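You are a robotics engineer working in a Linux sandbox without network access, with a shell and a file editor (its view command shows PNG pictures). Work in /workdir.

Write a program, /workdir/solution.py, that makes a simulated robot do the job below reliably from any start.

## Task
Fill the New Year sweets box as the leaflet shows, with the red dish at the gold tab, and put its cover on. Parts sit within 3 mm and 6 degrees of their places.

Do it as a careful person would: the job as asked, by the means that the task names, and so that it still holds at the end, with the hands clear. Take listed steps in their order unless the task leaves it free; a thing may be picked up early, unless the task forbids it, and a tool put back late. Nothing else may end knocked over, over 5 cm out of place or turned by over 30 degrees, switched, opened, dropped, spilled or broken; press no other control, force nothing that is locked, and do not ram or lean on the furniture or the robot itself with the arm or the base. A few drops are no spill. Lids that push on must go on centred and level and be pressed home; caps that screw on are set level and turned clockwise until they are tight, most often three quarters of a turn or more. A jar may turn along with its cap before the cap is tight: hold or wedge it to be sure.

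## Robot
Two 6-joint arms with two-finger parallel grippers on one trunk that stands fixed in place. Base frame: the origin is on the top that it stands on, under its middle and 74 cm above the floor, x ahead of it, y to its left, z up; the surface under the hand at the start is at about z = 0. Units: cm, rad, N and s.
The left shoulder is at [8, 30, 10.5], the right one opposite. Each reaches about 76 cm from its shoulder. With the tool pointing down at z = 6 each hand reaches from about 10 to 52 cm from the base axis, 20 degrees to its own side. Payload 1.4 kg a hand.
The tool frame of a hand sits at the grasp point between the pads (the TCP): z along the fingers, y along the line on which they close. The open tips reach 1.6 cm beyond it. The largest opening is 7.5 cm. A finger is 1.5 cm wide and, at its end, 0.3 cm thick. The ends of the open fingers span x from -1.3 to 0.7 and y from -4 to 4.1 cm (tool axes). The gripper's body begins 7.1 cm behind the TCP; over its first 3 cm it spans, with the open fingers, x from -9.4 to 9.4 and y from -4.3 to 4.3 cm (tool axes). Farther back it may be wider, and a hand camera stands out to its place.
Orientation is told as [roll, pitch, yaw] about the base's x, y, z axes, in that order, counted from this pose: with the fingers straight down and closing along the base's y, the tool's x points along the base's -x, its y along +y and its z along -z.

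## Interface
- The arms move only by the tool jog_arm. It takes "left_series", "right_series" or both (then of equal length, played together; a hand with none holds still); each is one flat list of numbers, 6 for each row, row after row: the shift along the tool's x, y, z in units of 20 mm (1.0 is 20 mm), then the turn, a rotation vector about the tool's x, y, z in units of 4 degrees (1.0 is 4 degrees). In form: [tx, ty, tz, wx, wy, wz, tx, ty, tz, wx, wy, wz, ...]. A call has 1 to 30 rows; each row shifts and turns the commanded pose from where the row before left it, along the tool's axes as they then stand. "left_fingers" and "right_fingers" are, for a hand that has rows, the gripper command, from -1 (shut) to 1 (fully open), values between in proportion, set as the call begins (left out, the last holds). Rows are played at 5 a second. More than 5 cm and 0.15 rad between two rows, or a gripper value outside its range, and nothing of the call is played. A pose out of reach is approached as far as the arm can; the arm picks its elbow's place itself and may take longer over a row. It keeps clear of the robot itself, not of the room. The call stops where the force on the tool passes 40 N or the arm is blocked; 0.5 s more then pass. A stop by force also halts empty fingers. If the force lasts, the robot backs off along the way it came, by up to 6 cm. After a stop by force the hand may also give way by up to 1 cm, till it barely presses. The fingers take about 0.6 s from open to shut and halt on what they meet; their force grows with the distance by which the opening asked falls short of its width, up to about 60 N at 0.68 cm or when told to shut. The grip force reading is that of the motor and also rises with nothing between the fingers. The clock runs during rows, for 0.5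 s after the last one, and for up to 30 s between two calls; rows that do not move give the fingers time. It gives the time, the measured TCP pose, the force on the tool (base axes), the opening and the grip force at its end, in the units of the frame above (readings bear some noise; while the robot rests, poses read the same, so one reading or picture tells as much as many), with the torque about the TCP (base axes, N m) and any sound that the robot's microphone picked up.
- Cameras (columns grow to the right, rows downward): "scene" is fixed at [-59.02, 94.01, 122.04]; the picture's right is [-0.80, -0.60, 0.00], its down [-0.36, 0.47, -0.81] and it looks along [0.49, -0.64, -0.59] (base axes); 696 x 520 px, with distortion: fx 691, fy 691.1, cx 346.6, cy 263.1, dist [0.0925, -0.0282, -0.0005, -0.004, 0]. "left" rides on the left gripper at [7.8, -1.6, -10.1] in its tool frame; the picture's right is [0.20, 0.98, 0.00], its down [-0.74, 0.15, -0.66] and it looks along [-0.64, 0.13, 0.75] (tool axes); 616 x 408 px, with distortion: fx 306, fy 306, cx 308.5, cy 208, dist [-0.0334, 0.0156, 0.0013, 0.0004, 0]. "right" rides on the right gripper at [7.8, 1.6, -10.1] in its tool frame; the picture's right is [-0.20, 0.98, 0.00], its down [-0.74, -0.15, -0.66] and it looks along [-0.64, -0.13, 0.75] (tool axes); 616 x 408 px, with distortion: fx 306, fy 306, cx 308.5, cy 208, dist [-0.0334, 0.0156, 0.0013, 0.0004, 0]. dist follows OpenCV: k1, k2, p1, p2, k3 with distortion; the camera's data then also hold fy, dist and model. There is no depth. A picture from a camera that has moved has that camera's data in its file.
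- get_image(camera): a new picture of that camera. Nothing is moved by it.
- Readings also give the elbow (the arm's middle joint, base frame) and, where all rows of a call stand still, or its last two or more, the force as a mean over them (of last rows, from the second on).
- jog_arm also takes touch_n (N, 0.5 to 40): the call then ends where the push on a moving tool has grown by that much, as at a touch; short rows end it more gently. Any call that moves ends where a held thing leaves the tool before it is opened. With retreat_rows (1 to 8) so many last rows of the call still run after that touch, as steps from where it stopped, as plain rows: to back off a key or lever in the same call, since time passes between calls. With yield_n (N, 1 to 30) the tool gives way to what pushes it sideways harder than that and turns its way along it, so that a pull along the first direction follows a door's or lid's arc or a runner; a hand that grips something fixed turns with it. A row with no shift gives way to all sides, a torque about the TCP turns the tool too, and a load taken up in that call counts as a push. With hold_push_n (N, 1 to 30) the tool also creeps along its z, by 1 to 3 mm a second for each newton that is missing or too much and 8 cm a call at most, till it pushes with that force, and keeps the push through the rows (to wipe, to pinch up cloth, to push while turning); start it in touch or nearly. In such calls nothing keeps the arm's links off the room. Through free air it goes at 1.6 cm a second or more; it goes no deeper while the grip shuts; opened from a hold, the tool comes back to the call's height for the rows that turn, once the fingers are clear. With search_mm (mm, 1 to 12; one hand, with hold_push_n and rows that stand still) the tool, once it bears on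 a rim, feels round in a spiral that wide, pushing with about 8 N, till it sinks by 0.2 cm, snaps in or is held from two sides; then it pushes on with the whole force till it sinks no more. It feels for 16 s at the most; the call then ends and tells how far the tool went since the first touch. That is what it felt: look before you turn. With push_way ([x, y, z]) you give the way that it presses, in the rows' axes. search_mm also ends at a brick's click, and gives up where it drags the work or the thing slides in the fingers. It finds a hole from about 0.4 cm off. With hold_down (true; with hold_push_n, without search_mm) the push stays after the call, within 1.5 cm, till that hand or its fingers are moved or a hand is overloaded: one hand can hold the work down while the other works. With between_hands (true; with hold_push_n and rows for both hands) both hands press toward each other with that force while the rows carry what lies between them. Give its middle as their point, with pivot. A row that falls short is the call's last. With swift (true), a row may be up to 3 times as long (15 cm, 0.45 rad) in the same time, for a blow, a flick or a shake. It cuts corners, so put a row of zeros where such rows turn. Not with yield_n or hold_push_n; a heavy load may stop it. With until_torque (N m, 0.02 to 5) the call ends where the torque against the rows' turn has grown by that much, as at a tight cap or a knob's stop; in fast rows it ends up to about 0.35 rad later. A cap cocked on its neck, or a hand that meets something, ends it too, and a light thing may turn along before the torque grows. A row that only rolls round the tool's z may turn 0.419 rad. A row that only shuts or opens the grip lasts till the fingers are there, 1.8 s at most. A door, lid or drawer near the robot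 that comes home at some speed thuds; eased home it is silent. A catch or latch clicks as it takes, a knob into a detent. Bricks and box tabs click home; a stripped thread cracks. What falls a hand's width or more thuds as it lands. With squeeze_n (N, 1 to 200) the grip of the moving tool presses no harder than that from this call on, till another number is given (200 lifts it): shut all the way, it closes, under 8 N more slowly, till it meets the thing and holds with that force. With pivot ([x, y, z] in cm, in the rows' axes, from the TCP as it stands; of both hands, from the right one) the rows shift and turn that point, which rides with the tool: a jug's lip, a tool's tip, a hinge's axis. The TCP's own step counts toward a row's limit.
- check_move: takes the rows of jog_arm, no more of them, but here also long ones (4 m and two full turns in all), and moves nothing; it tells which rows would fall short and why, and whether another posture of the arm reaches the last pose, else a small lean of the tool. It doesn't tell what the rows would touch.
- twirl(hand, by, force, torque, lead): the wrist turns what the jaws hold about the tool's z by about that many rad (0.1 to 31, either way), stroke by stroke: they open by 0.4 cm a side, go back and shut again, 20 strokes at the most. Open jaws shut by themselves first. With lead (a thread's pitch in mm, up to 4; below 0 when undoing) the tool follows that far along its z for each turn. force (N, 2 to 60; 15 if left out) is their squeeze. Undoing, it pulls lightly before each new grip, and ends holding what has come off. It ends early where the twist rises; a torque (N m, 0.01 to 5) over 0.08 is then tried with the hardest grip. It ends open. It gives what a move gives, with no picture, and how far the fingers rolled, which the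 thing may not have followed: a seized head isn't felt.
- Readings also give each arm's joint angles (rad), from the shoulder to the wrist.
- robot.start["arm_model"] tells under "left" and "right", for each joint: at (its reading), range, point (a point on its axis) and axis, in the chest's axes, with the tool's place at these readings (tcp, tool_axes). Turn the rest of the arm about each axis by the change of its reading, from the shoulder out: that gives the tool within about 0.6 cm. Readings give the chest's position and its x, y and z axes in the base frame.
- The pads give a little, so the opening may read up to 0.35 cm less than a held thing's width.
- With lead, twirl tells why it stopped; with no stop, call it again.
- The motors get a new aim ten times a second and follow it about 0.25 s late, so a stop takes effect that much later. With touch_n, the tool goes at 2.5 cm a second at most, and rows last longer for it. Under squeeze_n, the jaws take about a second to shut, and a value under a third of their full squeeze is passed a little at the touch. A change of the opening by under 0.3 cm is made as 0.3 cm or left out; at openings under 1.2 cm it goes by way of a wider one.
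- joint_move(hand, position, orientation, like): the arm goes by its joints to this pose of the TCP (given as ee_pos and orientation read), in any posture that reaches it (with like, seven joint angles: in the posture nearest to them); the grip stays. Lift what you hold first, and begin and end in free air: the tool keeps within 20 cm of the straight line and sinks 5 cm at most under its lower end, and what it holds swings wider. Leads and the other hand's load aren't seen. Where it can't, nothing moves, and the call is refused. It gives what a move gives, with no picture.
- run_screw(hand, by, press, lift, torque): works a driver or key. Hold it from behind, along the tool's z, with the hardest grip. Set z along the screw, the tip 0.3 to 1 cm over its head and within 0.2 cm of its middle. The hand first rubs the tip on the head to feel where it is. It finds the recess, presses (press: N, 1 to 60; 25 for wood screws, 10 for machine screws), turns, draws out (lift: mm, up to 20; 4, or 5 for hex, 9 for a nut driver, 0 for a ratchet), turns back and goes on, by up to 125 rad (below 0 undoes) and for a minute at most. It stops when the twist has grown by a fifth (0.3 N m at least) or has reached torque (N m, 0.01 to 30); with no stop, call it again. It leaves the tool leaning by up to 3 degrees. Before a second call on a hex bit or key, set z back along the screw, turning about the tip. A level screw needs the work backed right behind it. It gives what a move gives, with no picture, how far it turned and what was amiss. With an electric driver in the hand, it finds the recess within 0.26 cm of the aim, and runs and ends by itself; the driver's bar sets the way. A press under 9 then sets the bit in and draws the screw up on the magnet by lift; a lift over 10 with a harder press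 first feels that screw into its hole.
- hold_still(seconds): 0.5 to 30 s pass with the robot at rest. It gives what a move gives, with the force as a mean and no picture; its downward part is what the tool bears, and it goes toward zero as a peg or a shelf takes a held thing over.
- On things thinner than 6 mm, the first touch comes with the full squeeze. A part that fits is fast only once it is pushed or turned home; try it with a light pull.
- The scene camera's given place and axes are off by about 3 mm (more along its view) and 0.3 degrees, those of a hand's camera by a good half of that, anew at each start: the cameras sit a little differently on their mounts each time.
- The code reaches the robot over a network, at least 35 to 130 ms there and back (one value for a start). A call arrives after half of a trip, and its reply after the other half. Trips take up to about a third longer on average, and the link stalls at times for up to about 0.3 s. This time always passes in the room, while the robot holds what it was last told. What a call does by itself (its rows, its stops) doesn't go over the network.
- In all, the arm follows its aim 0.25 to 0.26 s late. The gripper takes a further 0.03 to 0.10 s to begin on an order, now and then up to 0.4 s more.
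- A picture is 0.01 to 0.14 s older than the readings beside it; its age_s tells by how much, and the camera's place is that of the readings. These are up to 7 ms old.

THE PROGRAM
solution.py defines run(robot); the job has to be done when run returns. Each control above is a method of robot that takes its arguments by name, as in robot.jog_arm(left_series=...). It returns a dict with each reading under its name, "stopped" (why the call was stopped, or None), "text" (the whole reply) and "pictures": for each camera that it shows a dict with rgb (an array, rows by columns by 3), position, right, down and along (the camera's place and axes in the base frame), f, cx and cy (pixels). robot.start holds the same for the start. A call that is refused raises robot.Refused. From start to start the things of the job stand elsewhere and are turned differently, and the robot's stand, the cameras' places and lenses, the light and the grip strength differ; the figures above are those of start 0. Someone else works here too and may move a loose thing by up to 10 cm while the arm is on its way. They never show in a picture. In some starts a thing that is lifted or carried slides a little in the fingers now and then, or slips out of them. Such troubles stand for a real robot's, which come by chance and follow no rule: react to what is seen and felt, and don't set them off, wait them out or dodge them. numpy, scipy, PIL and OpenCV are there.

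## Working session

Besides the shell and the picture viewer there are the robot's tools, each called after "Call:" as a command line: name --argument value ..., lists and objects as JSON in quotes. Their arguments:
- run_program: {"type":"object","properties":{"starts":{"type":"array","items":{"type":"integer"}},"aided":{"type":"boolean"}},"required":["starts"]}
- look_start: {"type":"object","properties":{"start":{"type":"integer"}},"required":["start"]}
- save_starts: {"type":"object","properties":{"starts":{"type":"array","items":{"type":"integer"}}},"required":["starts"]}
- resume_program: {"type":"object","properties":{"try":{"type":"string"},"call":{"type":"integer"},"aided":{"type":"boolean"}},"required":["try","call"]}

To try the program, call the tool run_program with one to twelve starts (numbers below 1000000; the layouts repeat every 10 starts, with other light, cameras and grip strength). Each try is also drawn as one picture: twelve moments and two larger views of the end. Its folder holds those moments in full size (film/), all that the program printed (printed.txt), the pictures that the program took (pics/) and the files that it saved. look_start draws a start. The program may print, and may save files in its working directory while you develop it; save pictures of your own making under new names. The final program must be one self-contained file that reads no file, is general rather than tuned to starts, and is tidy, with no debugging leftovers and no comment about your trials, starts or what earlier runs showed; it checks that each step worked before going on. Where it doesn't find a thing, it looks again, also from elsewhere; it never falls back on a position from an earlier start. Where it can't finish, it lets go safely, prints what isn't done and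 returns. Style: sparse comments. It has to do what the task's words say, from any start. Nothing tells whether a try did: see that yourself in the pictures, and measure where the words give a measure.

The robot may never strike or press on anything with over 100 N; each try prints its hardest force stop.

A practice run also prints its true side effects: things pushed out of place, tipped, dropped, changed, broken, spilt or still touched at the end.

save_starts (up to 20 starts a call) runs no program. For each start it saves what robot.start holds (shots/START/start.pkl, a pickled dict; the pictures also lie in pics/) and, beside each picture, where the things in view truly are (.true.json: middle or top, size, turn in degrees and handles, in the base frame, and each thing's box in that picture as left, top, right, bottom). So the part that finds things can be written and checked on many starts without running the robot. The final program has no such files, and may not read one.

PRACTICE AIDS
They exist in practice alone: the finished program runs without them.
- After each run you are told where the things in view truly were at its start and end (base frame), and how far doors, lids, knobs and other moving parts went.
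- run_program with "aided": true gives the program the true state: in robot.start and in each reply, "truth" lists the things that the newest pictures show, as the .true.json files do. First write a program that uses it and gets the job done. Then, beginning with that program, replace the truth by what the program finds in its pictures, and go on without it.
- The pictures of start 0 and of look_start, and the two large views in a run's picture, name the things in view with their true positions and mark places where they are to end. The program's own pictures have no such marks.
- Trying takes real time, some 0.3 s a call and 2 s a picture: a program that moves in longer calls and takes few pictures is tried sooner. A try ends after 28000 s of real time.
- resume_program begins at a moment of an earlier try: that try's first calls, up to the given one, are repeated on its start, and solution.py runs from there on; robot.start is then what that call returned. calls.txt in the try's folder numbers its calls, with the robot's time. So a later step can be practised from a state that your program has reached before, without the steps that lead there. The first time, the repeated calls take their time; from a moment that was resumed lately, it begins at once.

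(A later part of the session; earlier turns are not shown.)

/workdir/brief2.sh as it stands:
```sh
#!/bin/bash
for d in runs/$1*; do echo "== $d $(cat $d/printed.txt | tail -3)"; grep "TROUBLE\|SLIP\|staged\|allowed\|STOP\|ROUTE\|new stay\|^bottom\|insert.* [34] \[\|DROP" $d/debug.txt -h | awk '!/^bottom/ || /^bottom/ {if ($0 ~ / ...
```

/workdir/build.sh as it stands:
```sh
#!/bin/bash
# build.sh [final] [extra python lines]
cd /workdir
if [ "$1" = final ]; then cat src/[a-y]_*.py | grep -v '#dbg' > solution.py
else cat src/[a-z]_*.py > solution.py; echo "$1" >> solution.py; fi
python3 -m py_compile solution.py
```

```bash
cd /workdir; python3 -c "
import pickle,itertools,sys;print(sys.version);pickle.dumps(itertools.cycle([1]))"; ./build.sh "_ov = World.overview
World.overview = lambda self, names, least=.82: _ov(self, [n for n in names if n == 'box'], least)"
```

```text
3.13.15 (main, Aug  5 2026, 12:25:43) [GCC 15.3.0]
<string>:2: DeprecationWarning: Pickle, copy, and deepcopy support will be removed from itertools in Python 3.14.
```

Call:
run_program --starts '[91,97,103,108]'

```text
start 91: the program ran to its end; ended at 487 s after 379 calls; force stops 0; side effects: none; picture: runs/027_start91/film.png
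truly, at the start (base frame, cm): lacquer sweets box middle [26.9, -24.2, 1.5], turned -92.0 degrees; ginger dish middle [30.6, -61.7, 1.6], turned -86.0 degrees; lotus seed dish middle [45.1, -50.0, 1.6], turned -109.0 degrees; coconut dish middle [20.7, -46.0, 1.6], turned -95.0 degrees; melon seed dish middle [48.2, -69.8, 1.6], turned 66.0 degrees; kumquat dish middle [14.1, -59.9, 1.6], turned 5.0 degrees; winter melon dish middle [31.1, -45.8, 1.6], turned -91.0 degrees; peanut dish middle [48.8, -4.1, 2.5], turned -74.0 degrees; sweets box cover middle [42.0, 17.3, 4.2], turned -6.0 degrees
truly, at the end (base frame, cm): lacquer sweets box middle [26.9, -24.2, 1.5], turned -92.0 degrees; ginger dish middle [19.5, -24.1, 2.6], turned 88.0 degrees; lotus seed dish middle [23.4, -31.3, 2.6], turned 149.0 degrees; coconut dish middle [31.8, -31.5, 2.6], turned -151.0 degrees; melon seed dish middle [36.0, -24.5, 2.6], turned -91.0 degrees; kumquat dish middle [32.1, -17.2, 2.6], turned -31.0 degrees; winter melon dish middle [23.8, -17.0, 2.6], turned 29.0 degrees; peanut dish middle [27.8, -24.3, 3.5], turned -82.0 degrees; sweets box cover middle [27.7, -24.3, 5.2], turned -36.0 degrees; leaflet middle [65.9, -26.4, 13.3], turned -92.0 degrees; folded pink t-shirt middle [25.3, 90.7, 5.2], turned -90.0 degrees; folded white t-shirt middle [26.0, 90.7, 3.1], turned -89.0 degrees; folded blue t-shirt middle [24.7, 91.3, 1.0], turned -91.0 degrees

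start 97: the program ran to its end; ended at 439 s after 350 calls; force stops 0; side effects: none; picture: runs/027_start97/film.png
truly, at the start (base frame, cm): lacquer sweets box middle [30.3, -24.3, 1.5], turned -91.0 degrees; ginger dish middle [22.9, -74.8, 1.6], turned -14.0 degrees; lotus seed dish middle [45.2, -47.2, 1.6], turned -91.0 degrees; coconut dish middle [20.3, -46.0, 1.6], turned -99.0 degrees; melon seed dish middle [41.5, -64.5, 1.6], turned -88.0 degrees; kumquat dish middle [11.4, -60.4, 1.6], turned -19.0 degrees; winter melon dish middle [31.0, -50.1, 1.6], turned -91.0 degrees; peanut dish middle [50.3, -12.8, 2.5], turned -93.0 degrees; sweets box cover middle [38.3, 9.4, 4.2], turned -82.0 degrees
truly, at the end (base frame, cm): lacquer sweets box middle [30.3, -24.3, 1.5], turned -91.0 degrees; ginger dish middle [23.0, -24.1, 2.6], turned 89.0 degrees; lotus seed dish middle [27.0, -31.4, 2.6], turned 149.0 degrees; coconut dish middle [35.3, -31.6, 2.6], turned -151.0 degrees; melon seed dish middle [39.5, -24.4, 2.6], turned -91.0 degrees; kumquat dish middle [35.6, -17.3, 2.6], turned -31.0 degrees; winter melon dish middle [27.2, -17.2, 2.6], turned 29.0 degrees; peanut dish middle [31.2, -24.5, 3.5], turned -103.0 degrees; sweets box cover middle [31.2, -24.4, 5.2], turned -118.0 degrees; leaflet middle [66.0, -23.6, 13.3], turned -90.0 degrees; folded pink t-shirt middle [25.3, 90.7, 5.2], turned -90.0 degrees; folded white t-shirt middle [26.0, 90.7, 3.1], turned -89.0 degrees; folded blue t-shirt middle [24.7, 91.3, 1.0], turned -91.0 degrees

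start 103: the program ran to its end; ended at 489 s after 412 calls; force stops 0; side effects: none; picture: runs/027_start103/film.png
truly, at the start (base frame, cm): lacquer sweets box middle [29.1, -21.5, 1.5], turned -88.0 degrees; ginger dish middle [31.1, -72.0, 1.6], turned 84.0 degrees; lotus seed dish middle [45.9, -47.5, 1.6], turned -104.0 degrees; coconut dish middle [10.6, -46.8, 1.6], turned 34.0 degrees; melon seed dish middle [60.5, -60.1, 1.6], turned 11.0 degrees; kumquat dish middle [8.1, -65.8, 1.6], turned 144.0 degrees; winter melon dish middle [31.4, -52.1, 1.6], turned -83.0 degrees; peanut dish middle [49.9, -10.9, 2.5], turned -87.0 degrees; sweets box cover middle [36.0, 12.7, 4.2], turned 72.0 degrees; leaflet middle [65.7, -26.6, 13.3], turned -90.0 degrees
truly, at the end (base frame, cm): lacquer sweets box middle [29.1, -21.5, 1.5], turned -88.0 degrees; ginger dish middle [21.7, -21.7, 2.6], turned 92.0 degrees; lotus seed dish middle [26.2, -28.9, 2.6], turned 153.0 degrees; coconut dish middle [34.3, -28.5, 2.6], turned -148.0 degrees; melon seed dish middle [38.2, -21.2, 2.6], turned -88.0 degrees; kumquat dish middle [33.9, -14.2, 2.6], turned -28.0 degrees; winter melon dish middle [25.5, -14.4, 2.6], turned 32.0 degrees; peanut dish middle [29.9, -21.4, 3.5], turned -90.0 degrees; sweets box cover middle [29.9, -21.5, 5.2], turned 34.0 degrees; leaflet middle [65.7, -26.6, 13.3], turned -90.0 degrees; folded pink t-shirt middle [25.3, 90.7, 5.2], turned -90.0 degrees; folded white t-shirt middle [26.0, 90.7, 3.1], turned -89.0 degrees; folded blue t-shirt middle [24.7, 91.3, 1.0], turned -91.0 degrees

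start 108: the program ran to its end; ended at 477 s after 392 calls; force stops 0; side effects: none; picture: runs/027_start108/film.png
truly, at the start (base frame, cm): lacquer sweets box middle [26.1, -22.7, 1.5], turned 179.0 degrees; ginger dish middle [28.9, -63.1, 1.6], turned -75.0 degrees; lotus seed dish middle [48.7, -45.9, 1.6], turned 72.0 degrees; coconut dish middle [15.6, -48.3, 1.6], turned -98.0 degrees; melon seed dish middle [44.2, -65.6, 1.6], turned 77.0 degrees; kumquat dish middle [11.2, -67.9, 1.6], turned 42.0 degrees; winter melon dish middle [30.7, -45.6, 1.6], turned -68.0 degrees; peanut dish middle [49.5, -14.1, 2.5], turned -92.0 degrees; sweets box cover middle [41.9, 15.9, 4.2], turned -117.0 degrees; leaflet middle [65.7, -26.3, 13.3], turned -90.0 degrees
truly, at the end (base frame, cm): lacquer sweets box middle [26.1, -22.8, 1.5], turned 179.0 degrees; ginger dish middle [26.2, -15.4, 2.6], turned -1.0 degrees; lotus seed dish middle [19.0, -19.5, 2.6], turned 59.0 degrees; coconut dish middle [18.8, -27.8, 2.6], turned 119.0 degrees; melon seed dish middle [26.0, -32.0, 2.6], turned 180.0 degrees; kumquat dish middle [33.2, -27.9, 2.6], turned -121.0 degrees; winter melon dish middle [33.2, -19.7, 2.6], turned -61.0 degrees; peanut dish middle [26.0, -23.8, 3.5], turned -96.0 degrees; sweets box cover middle [26.0, -23.7, 5.2], turned -147.0 degrees; leaflet middle [65.7, -26.3, 13.3], turned -90.0 degrees; folded pink t-shirt middle [25.3, 90.7, 5.2], turned -90.0 degrees; folded white t-shirt middle [26.0, 90.7, 3.1], turned -89.0 degrees; folded blue t-shirt middle [24.7, 91.3, 1.0], turned -91.0 degrees
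```

```bash
cd /workdir; ./brief2.sh 027 | grep -v staged | cut -c1-150; grep -h "^COVER\|STATE red" runs/027*/debug.txt; ./build.sh; rm -rf old/src_027; cp -r src old/src_027
```

```text
== runs/027_start103 
== runs/027_start108 
== runs/027_start91 
== runs/027_start97 
  new stay pink 9.14
STATE red clock 86.0 pictures 20
COVER [2.   0.19] [1.66 0.99]
COVER [ 0.57 -0.02] [0.12 0.79]
STATE red clock 52.1 pictures 11
COVER [-1.19 -0.18] [-0.83 -0.61]
STATE red clock 55.0 pictures 11
COVER [-0.73 -0.14] [0.33 0.56]
STATE red clock 68.0 pictures 13
COVER [ 0.08 -0.51] [-0.04  0.15]
```

Call:
run_program --starts '[110,111,112,113,114,115,116,117,118,119,121,122]'

```text
start 110: the program ran to its end; ended at 457 s after 347 calls; force stops 0; side effects: none; picture: runs/028_start110/film.png
truly, at the start (base frame, cm): lacquer sweets box middle [29.0, -21.0, 1.5], turned -87.0 degrees; ginger dish middle [29.8, -64.0, 1.6], turned -102.0 degrees; lotus seed dish middle [47.0, -45.7, 1.6], turned 178.0 degrees; coconut dish middle [17.7, -42.3, 1.6], turned -175.0 degrees; melon seed dish middle [46.6, -62.1, 1.6], turned 4.0 degrees; kumquat dish middle [4.6, -59.8, 1.6], turned -125.0 degrees; winter melon dish middle [33.2, -43.4, 1.6], turned -106.0 degrees; peanut dish middle [50.0, -9.0, 2.5], turned -89.0 degrees; sweets box cover middle [28.5, 11.9, 4.2], turned -177.0 degrees
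truly, at the end (base frame, cm): lacquer sweets box middle [29.0, -21.0, 1.5], turned -87.0 degrees; ginger dish middle [21.7, -21.4, 2.6], turned 93.0 degrees; lotus seed dish middle [26.1, -28.4, 2.6], turned 153.0 degrees; coconut dish middle [34.3, -27.9, 2.6], turned -147.0 degrees; melon seed dish middle [38.3, -20.6, 2.6], turned -87.0 degrees; kumquat dish middle [33.7, -13.7, 2.6], turned -27.0 degrees; winter melon dish middle [25.4, -14.0, 2.6], turned 33.0 degrees; peanut dish middle [29.9, -21.0, 3.5], turned -92.0 degrees; sweets box cover middle [29.9, -21.1, 5.2], turned 142.0 degrees; leaflet middle [65.2, -28.0, 13.3], turned -90.0 degrees; folded pink t-shirt middle [25.3, 90.7, 5.2], turned -90.0 degrees; folded white t-shirt middle [26.0, 90.7, 3.1], turned -89.0 degrees; folded blue t-shirt middle [24.7, 91.3, 1.0], turned -91.0 degrees

start 111: the program ran to its end; ended at 494 s after 417 calls; force stops 0; side effects: none; picture: runs/028_start111/film.png
truly, at the start (base frame, cm): lacquer sweets box middle [26.9, -24.2, 1.5], turned -92.0 degrees; ginger dish middle [30.6, -61.7, 1.6], turned -86.0 degrees; lotus seed dish middle [45.1, -50.0, 1.6], turned -109.0 degrees; coconut dish middle [20.7, -46.0, 1.6], turned -95.0 degrees; melon seed dish middle [48.2, -69.8, 1.6], turned 66.0 degrees; kumquat dish middle [14.1, -59.9, 1.6], turned 5.0 degrees; winter melon dish middle [31.1, -45.8, 1.6], turned -91.0 degrees; peanut dish middle [48.8, -4.1, 2.5], turned -74.0 degrees; sweets box cover middle [42.0, 17.3, 4.2], turned -6.0 degrees
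truly, at the end (base frame, cm): lacquer sweets box middle [26.9, -24.2, 1.5], turned -92.0 degrees; ginger dish middle [19.6, -24.1, 2.6], turned 88.0 degrees; lotus seed dish middle [23.5, -31.4, 2.6], turned 149.0 degrees; coconut dish middle [31.7, -31.5, 2.6], turned -151.0 degrees; melon seed dish middle [36.0, -24.5, 2.6], turned -91.0 degrees; kumquat dish middle [32.1, -17.4, 2.6], turned -32.0 degrees; winter melon dish middle [23.9, -17.1, 2.6], turned 29.0 degrees; peanut dish middle [27.9, -24.4, 3.5], turned -93.0 degrees; sweets box cover middle [27.9, -24.5, 5.2], turned -31.0 degrees; leaflet middle [65.9, -26.4, 13.3], turned -92.0 degrees; folded pink t-shirt middle [25.3, 90.7, 5.2], turned -90.0 degrees; folded white t-shirt middle [26.0, 90.7, 3.1], turned -89.0 degrees; folded blue t-shirt middle [24.7, 91.3, 1.0], turned -91.0 degrees

start 112: the program ran to its end; ended at 476 s after 373 calls; force stops 0; side effects: none; picture: runs/028_start112/film.png
truly, at the start (base frame, cm): lacquer sweets box middle [26.2, -24.2, 1.5], turned -90.0 degrees; ginger dish middle [28.9, -62.8, 1.6], turned 76.0 degrees; lotus seed dish middle [51.2, -55.6, 1.6], turned -16.0 degrees; coconut dish middle [7.1, -50.7, 1.6], turned -115.0 degrees; melon seed dish middle [55.6, -70.9, 1.6], turned -70.0 degrees; kumquat dish middle [7.1, -65.7, 1.6], turned -98.0 degrees; winter melon dish middle [35.3, -45.7, 1.6], turned -80.0 degrees; peanut dish middle [48.9, -14.8, 2.5], turned -88.0 degrees; sweets box cover middle [35.3, 10.8, 4.2], turned 175.0 degrees
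truly, at the end (base frame, cm): lacquer sweets box middle [26.2, -24.2, 1.5], turned -90.0 degrees; ginger dish middle [18.9, -24.3, 2.6], turned 91.0 degrees; lotus seed dish middle [23.0, -31.5, 2.6], turned 151.0 degrees; coconut dish middle [31.4, -31.4, 2.6], turned -150.0 degrees; melon seed dish middle [35.3, -24.2, 2.6], turned -90.0 degrees; kumquat dish middle [31.1, -17.0, 2.6], turned -30.0 degrees; winter melon dish middle [22.9, -17.0, 2.6], turned 30.0 degrees; peanut dish middle [27.0, -24.2, 3.5], turned -86.0 degrees; sweets box cover middle [27.0, -24.2, 5.2], turned 140.0 degrees; leaflet middle [65.9, -25.0, 13.3], turned -90.0 degrees; folded pink t-shirt middle [25.3, 90.7, 5.2], turned -90.0 degrees; folded white t-shirt middle [26.0, 90.7, 3.1], turned -89.0 degrees; folded blue t-shirt middle [24.7, 91.3, 1.0], turned -91.0 degrees

start 113: the program ran to its end; ended at 526 s after 398 calls; force stops 0; side effects: none; picture: runs/028_start113/film.png
truly, at the start (base frame, cm): lacquer sweets box middle [29.1, -21.5, 1.5], turned -88.0 degrees; ginger dish middle [31.1, -72.0, 1.6], turned 84.0 degrees; lotus seed dish middle [45.9, -47.5, 1.6], turned -104.0 degrees; coconut dish middle [10.6, -46.8, 1.6], turned 34.0 degrees; melon seed dish middle [60.5, -60.1, 1.6], turned 11.0 degrees; kumquat dish middle [8.1, -65.8, 1.6], turned 144.0 degrees; winter melon dish middle [31.4, -52.1, 1.6], turned -83.0 degrees; peanut dish middle [49.9, -10.9, 2.5], turned -87.0 degrees; sweets box cover middle [36.0, 12.7, 4.2], turned 72.0 degrees; leaflet middle [65.7, -26.6, 13.3], turned -90.0 degrees
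truly, at the end (base frame, cm): lacquer sweets box middle [29.1, -21.5, 1.5], turned -88.0 degrees; ginger dish middle [21.7, -21.9, 2.6], turned 92.0 degrees; lotus seed dish middle [26.2, -28.9, 2.6], turned 153.0 degrees; coconut dish middle [34.3, -28.6, 2.6], turned -148.0 degrees; melon seed dish middle [38.4, -21.2, 2.6], turned -88.0 degrees; kumquat dish middle [33.9, -14.3, 2.6], turned -28.0 degrees; winter melon dish middle [25.7, -14.6, 2.6], turned 32.0 degrees; peanut dish middle [30.0, -21.6, 3.5], turned -89.0 degrees; sweets box cover middle [30.0, -21.6, 5.2], turned 40.0 degrees; leaflet middle [65.7, -26.6, 13.3], turned -90.0 degrees; folded pink t-shirt middle [25.3, 90.7, 5.2], turned -90.0 degrees; folded white t-shirt middle [26.0, 90.7, 3.1], turned -89.0 degrees; folded blue t-shirt middle [24.7, 91.3, 1.0], turned -91.0 degrees

start 114: the program ran to its end; ended at 508 s after 410 calls; force stops 0; side effects: none; picture: runs/028_start114/film.png
truly, at the start (base frame, cm): lacquer sweets box middle [29.7, -23.9, 1.5], turned -178.0 degrees; ginger dish middle [30.3, -64.0, 1.6], turned -89.0 degrees; lotus seed dish middle [46.0, -49.6, 1.6], turned -109.0 degrees; coconut dish middle [17.8, -52.4, 1.6], turned 11.0 degrees; melon seed dish middle [50.6, -64.3, 1.6], turned -156.0 degrees; kumquat dish middle [14.7, -64.8, 1.6], turned -152.0 degrees; winter melon dish middle [34.5, -50.7, 1.6], turned -88.0 degrees; peanut dish middle [50.3, -14.0, 2.5], turned -86.0 degrees; sweets box cover middle [39.3, 10.4, 4.2], turned -71.0 degrees
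truly, at the end (base frame, cm): lacquer sweets box middle [29.7, -23.9, 1.5], turned -178.0 degrees; ginger dish middle [29.4, -16.4, 2.6], turned 2.0 degrees; lotus seed dish middle [22.5, -21.0, 2.6], turned 62.0 degrees; coconut dish middle [22.6, -29.1, 2.6], turned 122.0 degrees; melon seed dish middle [29.9, -33.1, 2.6], turned -178.0 degrees; kumquat dish middle [37.0, -28.6, 2.6], turned -118.0 degrees; winter melon dish middle [36.7, -20.3, 2.6], turned -58.0 degrees; peanut dish middle [29.6, -24.8, 3.5], turned -92.0 degrees; sweets box cover middle [29.6, -24.8, 5.2], turned -119.0 degrees; leaflet middle [66.2, -28.8, 13.3], turned -90.0 degrees; folded pink t-shirt middle [25.3, 90.7, 5.2], turned -90.0 degrees; folded white t-shirt middle [26.0, 90.7, 3.1], turned -89.0 degrees; folded blue t-shirt middle [24.7, 91.3, 1.0], turned -91.0 degrees

start 115: the program ran to its end; ended at 441 s after 358 calls; force stops 0; side effects: none; picture: runs/028_start115/film.png
truly, at the start (base frame, cm): lacquer sweets box middle [29.1, -25.0, 1.5], turned -86.0 degrees; ginger dish middle [29.8, -63.4, 1.6], turned -84.0 degrees; lotus seed dish middle [42.2, -48.6, 1.6], turned -86.0 degrees; coconut dish middle [20.0, -47.0, 1.6], turned -87.0 degrees; melon seed dish middle [47.3, -72.9, 1.6], turned 23.0 degrees; kumquat dish middle [15.4, -62.9, 1.6], turned -131.0 degrees; winter melon dish middle [30.2, -47.2, 1.6], turned -92.0 degrees; peanut dish middle [50.0, -18.0, 2.5], turned -92.0 degrees; sweets box cover middle [36.3, 12.1, 4.2], turned -67.0 degrees
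truly, at the end (base frame, cm): lacquer sweets box middle [29.1, -25.0, 1.5], turned -86.0 degrees; ginger dish middle [21.7, -25.6, 2.6], turned 94.0 degrees; lotus seed dish middle [26.3, -32.4, 2.6], turned 154.0 degrees; coconut dish middle [34.6, -31.9, 2.6], turned -146.0 degrees; melon seed dish middle [38.2, -24.5, 2.6], turned -86.0 degrees; kumquat dish middle [33.6, -17.6, 2.6], turned -26.0 degrees; winter melon dish middle [25.4, -18.1, 2.6], turned 34.0 degrees; peanut dish middle [29.9, -25.0, 3.5], turned -95.0 degrees; sweets box cover middle [29.8, -25.0, 5.2], turned -115.0 degrees; leaflet middle [65.7, -27.8, 13.3], turned -90.0 degrees; folded pink t-shirt middle [25.3, 90.7, 5.2], turned -90.0 degrees; folded white t-shirt middle [26.0, 90.7, 3.1], turned -89.0 degrees; folded blue t-shirt middle [24.7, 91.3, 1.0], turned -91.0 degrees

start 116: the program ran to its end; ended at 517 s after 391 calls; force stops 0; side effects: none; picture: runs/028_start116/film.png
truly, at the start (base frame, cm): lacquer sweets box middle [27.9, -20.6, 1.5], turned -84.0 degrees; ginger dish middle [26.9, -67.1, 1.6], turned 134.0 degrees; lotus seed dish middle [44.9, -49.2, 1.6], turned 70.0 degrees; coconut dish middle [10.6, -47.2, 1.6], turned 38.0 degrees; melon seed dish middle [57.7, -63.8, 1.6], turned -33.0 degrees; kumquat dish middle [6.2, -61.8, 1.6], turned -177.0 degrees; winter melon dish middle [31.8, -52.0, 1.6], turned -89.0 degrees; peanut dish middle [49.5, -12.2, 2.5], turned -82.0 degrees; sweets box cover middle [38.4, 16.2, 4.2], turned 102.0 degrees
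truly, at the end (base frame, cm): lacquer sweets box middle [27.8, -20.6, 1.5], turned -84.0 degrees; ginger dish middle [20.5, -21.4, 2.6], turned 97.0 degrees; lotus seed dish middle [25.4, -27.9, 2.6], turned 156.0 degrees; coconut dish middle [33.6, -27.1, 2.6], turned -143.0 degrees; melon seed dish middle [36.8, -19.6, 2.6], turned -84.0 degrees; kumquat dish middle [32.0, -13.0, 2.6], turned -24.0 degrees; winter melon dish middle [23.7, -13.8, 2.6], turned 36.0 degrees; peanut dish middle [28.7, -20.6, 3.5], turned -78.0 degrees; sweets box cover middle [28.6, -20.5, 5.2], turned 70.0 degrees; leaflet middle [65.9, -23.3, 13.3], turned -91.0 degrees; folded pink t-shirt middle [25.3, 90.7, 5.2], turned -90.0 degrees; folded white t-shirt middle [26.0, 90.7, 3.1], turned -89.0 degrees; folded blue t-shirt middle [24.7, 91.3, 1.0], turned -91.0 degrees

start 117: the program ran to its end; ended at 443 s after 363 calls; force stops 0; side effects: none; picture: runs/028_start117/film.png
truly, at the start (base frame, cm): lacquer sweets box middle [30.3, -24.3, 1.5], turned -91.0 degrees; ginger dish middle [22.9, -74.8, 1.6], turned -14.0 degrees; lotus seed dish middle [45.2, -47.2, 1.6], turned -91.0 degrees; coconut dish middle [20.3, -46.0, 1.6], turned -99.0 degrees; melon seed dish middle [41.5, -64.5, 1.6], turned -88.0 degrees; kumquat dish middle [11.4, -60.4, 1.6], turned -19.0 degrees; winter melon dish middle [31.0, -50.1, 1.6], turned -91.0 degrees; peanut dish middle [50.3, -12.8, 2.5], turned -93.0 degrees; sweets box cover middle [38.3, 9.4, 4.2], turned -82.0 degrees
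truly, at the end (base frame, cm): lacquer sweets box middle [30.3, -24.3, 1.5], turned -91.0 degrees; ginger dish middle [22.9, -24.2, 2.6], turned 89.0 degrees; lotus seed dish middle [26.9, -31.5, 2.6], turned 149.0 degrees; coconut dish middle [35.3, -31.5, 2.6], turned -151.0 degrees; melon seed dish middle [39.5, -24.4, 2.6], turned -90.0 degrees; kumquat dish middle [35.4, -17.2, 2.6], turned -31.0 degrees; winter melon dish middle [27.1, -17.0, 2.6], turned 29.0 degrees; peanut dish middle [31.1, -24.3, 3.5], turned -103.0 degrees; sweets box cover middle [31.2, -24.3, 5.2], turned -118.0 degrees; leaflet middle [66.0, -23.6, 13.3], turned -90.0 degrees; folded pink t-shirt middle [25.3, 90.7, 5.2], turned -90.0 degrees; folded white t-shirt middle [26.0, 90.7, 3.1], turned -89.0 degrees; folded blue t-shirt middle [24.7, 91.3, 1.0], turned -91.0 degrees

start 118: the program ran to its end; ended at 443 s after 368 calls; force stops 0; side effects: none; picture: runs/028_start118/film.png
truly, at the start (base frame, cm): lacquer sweets box middle [26.1, -22.7, 1.5], turned 179.0 degrees; ginger dish middle [28.9, -63.1, 1.6], turned -75.0 degrees; lotus seed dish middle [48.7, -45.9, 1.6], turned 72.0 degrees; coconut dish middle [15.6, -48.3, 1.6], turned -98.0 degrees; melon seed dish middle [44.2, -65.6, 1.6], turned 77.0 degrees; kumquat dish middle [11.2, -67.9, 1.6], turned 42.0 degrees; winter melon dish middle [30.7, -45.6, 1.6], turned -68.0 degrees; peanut dish middle [49.5, -14.1, 2.5], turned -92.0 degrees; sweets box cover middle [41.9, 15.9, 4.2], turned -117.0 degrees; leaflet middle [65.7, -26.3, 13.3], turned -90.0 degrees
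truly, at the end (base frame, cm): lacquer sweets box middle [26.1, -22.7, 1.5], turned 179.0 degrees; ginger dish middle [26.2, -15.4, 2.6], turned -1.0 degrees; lotus seed dish middle [19.0, -19.5, 2.6], turned 59.0 degrees; coconut dish middle [18.8, -27.8, 2.6], turned 119.0 degrees; melon seed dish middle [25.9, -32.0, 2.6], turned 180.0 degrees; kumquat dish middle [33.1, -28.1, 2.6], turned -121.0 degrees; winter melon dish middle [33.2, -19.6, 2.6], turned -61.0 degrees; peanut dish middle [26.1, -23.8, 3.5], turned -100.0 degrees; sweets box cover middle [26.0, -23.7, 5.2], turned -155.0 degrees; leaflet middle [65.7, -26.3, 13.3], turned -90.0 degrees; folded pink t-shirt middle [25.3, 90.7, 5.2], turned -90.0 degrees; folded white t-shirt middle [26.0, 90.7, 3.1], turned -89.0 degrees; folded blue t-shirt middle [24.7, 91.3, 1.0], turned -91.0 degrees

start 119: the program ran to its end; ended at 390 s after 306 calls; force stops 0; side effects: none; picture: runs/028_start119/film.png
truly, at the start (base frame, cm): lacquer sweets box middle [27.5, -21.4, 1.5], turned -89.0 degrees; ginger dish middle [30.6, -63.4, 1.6], turned -85.0 degrees; lotus seed dish middle [46.8, -45.7, 1.6], turned 81.0 degrees; coconut dish middle [17.7, -43.2, 1.6], turned 30.0 degrees; melon seed dish middle [44.5, -60.6, 1.6], turned -176.0 degrees; kumquat dish middle [12.8, -64.8, 1.6], turned -23.0 degrees; winter melon dish middle [33.4, -46.3, 1.6], turned -89.0 degrees; peanut dish middle [49.1, -15.3, 2.5], turned -83.0 degrees; sweets box cover middle [36.7, 12.7, 4.2], turned -175.0 degrees
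truly, at the end (base frame, cm): lacquer sweets box middle [27.5, -21.4, 1.5], turned -89.0 degrees; ginger dish middle [20.1, -21.7, 2.6], turned 91.0 degrees; lotus seed dish middle [24.4, -28.7, 2.6], turned 151.0 degrees; coconut dish middle [32.6, -28.6, 2.6], turned -149.0 degrees; melon seed dish middle [36.7, -21.3, 2.6], turned -88.0 degrees; kumquat dish middle [32.4, -14.3, 2.6], turned -29.0 degrees; winter melon dish middle [24.1, -14.4, 2.6], turned 31.0 degrees; peanut dish middle [28.3, -21.5, 3.5], turned -82.0 degrees; sweets box cover middle [28.5, -21.5, 5.2], turned 149.0 degrees; leaflet middle [66.0, -19.7, 13.3], turned -90.0 degrees; folded pink t-shirt middle [25.3, 90.7, 5.2], turned -90.0 degrees; folded white t-shirt middle [26.0, 90.7, 3.1], turned -89.0 degrees; folded blue t-shirt middle [24.7, 91.3, 1.0], turned -91.0 degrees

start 121: the program ran to its end; ended at 532 s after 424 calls; force stops 0; side effects: none; picture: runs/028_start121/film.png
truly, at the start (base frame, cm): lacquer sweets box middle [26.9, -24.2, 1.5], turned -92.0 degrees; ginger dish middle [30.6, -61.7, 1.6], turned -86.0 degrees; lotus seed dish middle [45.1, -50.0, 1.6], turned -109.0 degrees; coconut dish middle [20.7, -46.0, 1.6], turned -95.0 degrees; melon seed dish middle [48.2, -69.8, 1.6], turned 66.0 degrees; kumquat dish middle [14.1, -59.9, 1.6], turned 5.0 degrees; winter melon dish middle [31.1, -45.8, 1.6], turned -91.0 degrees; peanut dish middle [48.8, -4.1, 2.5], turned -74.0 degrees; sweets box cover middle [42.0, 17.3, 4.2], turned -6.0 degrees
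truly, at the end (base frame, cm): lacquer sweets box middle [26.9, -24.2, 1.5], turned -92.0 degrees; ginger dish middle [19.5, -24.2, 2.6], turned 88.0 degrees; lotus seed dish middle [23.5, -31.4, 2.6], turned 149.0 degrees; coconut dish middle [31.8, -31.6, 2.6], turned -151.0 degrees; melon seed dish middle [36.1, -24.5, 2.6], turned -91.0 degrees; kumquat dish middle [32.1, -17.2, 2.6], turned -31.0 degrees; winter melon dish middle [23.8, -17.1, 2.6], turned 29.0 degrees; peanut dish middle [27.8, -24.4, 3.5], turned -94.0 degrees; sweets box cover middle [27.8, -24.4, 5.2], turned -50.0 degrees; leaflet middle [65.9, -26.4, 13.3], turned -92.0 degrees; folded pink t-shirt middle [25.3, 90.7, 5.2], turned -90.0 degrees; folded white t-shirt middle [26.0, 90.7, 3.1], turned -89.0 degrees; folded blue t-shirt middle [24.7, 91.3, 1.0], turned -91.0 degrees

start 122: the program ran to its end; ended at 484 s after 388 calls; force stops 0; side effects: none; picture: runs/028_start122/film.png
truly, at the start (base frame, cm): lacquer sweets box middle [26.2, -24.2, 1.5], turned -90.0 degrees; ginger dish middle [28.9, -62.8, 1.6], turned 76.0 degrees; lotus seed dish middle [51.2, -55.6, 1.6], turned -16.0 degrees; coconut dish middle [7.1, -50.7, 1.6], turned -115.0 degrees; melon seed dish middle [55.6, -70.9, 1.6], turned -70.0 degrees; kumquat dish middle [7.1, -65.7, 1.6], turned -98.0 degrees; winter melon dish middle [35.3, -45.7, 1.6], turned -80.0 degrees; peanut dish middle [48.9, -14.8, 2.5], turned -88.0 degrees; sweets box cover middle [35.3, 10.8, 4.2], turned 175.0 degrees
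truly, at the end (base frame, cm): lacquer sweets box middle [26.2, -24.2, 1.5], turned -90.0 degrees; ginger dish middle [18.9, -24.3, 2.6], turned 90.0 degrees; lotus seed dish middle [23.1, -31.6, 2.6], turned 151.0 degrees; coconut dish middle [31.2, -31.3, 2.6], turned -150.0 degrees; melon seed dish middle [35.5, -24.1, 2.6], turned -89.0 degrees; kumquat dish middle [31.1, -17.1, 2.6], turned -30.0 degrees; winter melon dish middle [22.9, -17.1, 2.6], turned 30.0 degrees; peanut dish middle [27.1, -24.4, 3.5], turned -89.0 degrees; sweets box cover middle [27.0, -24.3, 5.2], turned 139.0 degrees; leaflet middle [65.9, -25.0, 13.3], turned -90.0 degrees; folded pink t-shirt middle [25.3, 90.7, 5.2], turned -90.0 degrees; folded white t-shirt middle [26.0, 90.7, 3.1], turned -89.0 degrees; folded blue t-shirt middle [24.7, 91.3, 1.0], turned -91.0 degrees
```

```bash
cd /workdir && ls && cat build.sh && wc -l src/*.py && ./brief2.sh 028 | grep -v staged | head -150
```

```text
__pycache__
ba.py
ba2.py
ba3.py
ba4.py
ba5.py
ba6.py
bench.py
bench2.py
brief.sh
brief2.sh
build.sh
check.py
dev.py
e1.py
e2.py
edit.py
fing.py
inject.py
kin.py
mont.py
mot0.py
old
pics
q1.py
q2.py
runs
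shots
show.py
solution.py
src
start0
t1.py
t10.py
t11.py
t12.py
t13.py
t14.py
t15.py
t16.py
t17.py
t18.py
t19.py
t2.py
t20.py
t21.py
t3.py
t4.py
t5.py
t6.py
t7.py
t8.py
t9.py
tmp
tune.py
tune2.py
vis.py
vis0.py
zoom.py
#!/bin/bash
# build.sh [final] [extra python lines]
cd /workdir
if [ "$1" = final ]; then cat src/[a-y]_*.py | grep -v '#dbg' > solution.py
else cat src/[a-z]_*.py > solution.py; echo "$1" >> solution.py; fi
python3 -m py_compile solution.py
   99 src/a_geo.py
   59 src/b_chain.py
  149 src/b_hand.py
  137 src/c_shapes.py
  238 src/d_vision.py
  348 src/e_world.py
  580 src/f_job.py
   30 src/z_debug.py
 1640 total
== runs/028_start110 
== runs/028_start111 
  not allowed 6.22 [42.45 17.73  8.02] [ 28.01 -24.15   9.08]
== runs/028_start112 
== runs/028_start113 
insert 2.65 3 [ 0.57 -1.46 17.72] [ 0.11  0.03 -0.03] 0.25
TROUBLE green it has slid in the fingers
STOP stopped in row 9 (right hand): the held thing left the tool; the commanded pose is now the measured one [] [  5.04 -62.12  10.66] 0.0
SLIPPED white it has slipped out of the fingers
== runs/028_start114 
STOP stopped in row 9 (right hand): the held thing left the tool; the commanded pose is now the measured one [] [ 42.01 -46.43  10.3 ] 0.0
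SLIPPED green it has slipped out of the fingers
STOP stopped in row 6 (right hand): the held thing left the tool; the commanded pose is now the measured one [] [ 35.84 -51.14   7.94] 0.0
SLIPPED yellow it has slipped out of the fingers
  new stay cover 9.5
== runs/028_start115 
TROUBLE red it is not in sight
  new stay red 9.04
TROUBLE yellow the fingers did not get down to it
== runs/028_start116 
== runs/028_start117 
== runs/028_start118 
== runs/028_start119 
  new stay blue 1.02
  new stay yellow 5.83
== runs/028_start121 
TROUBLE blue it does not show over its seat
== runs/028_start122 
```

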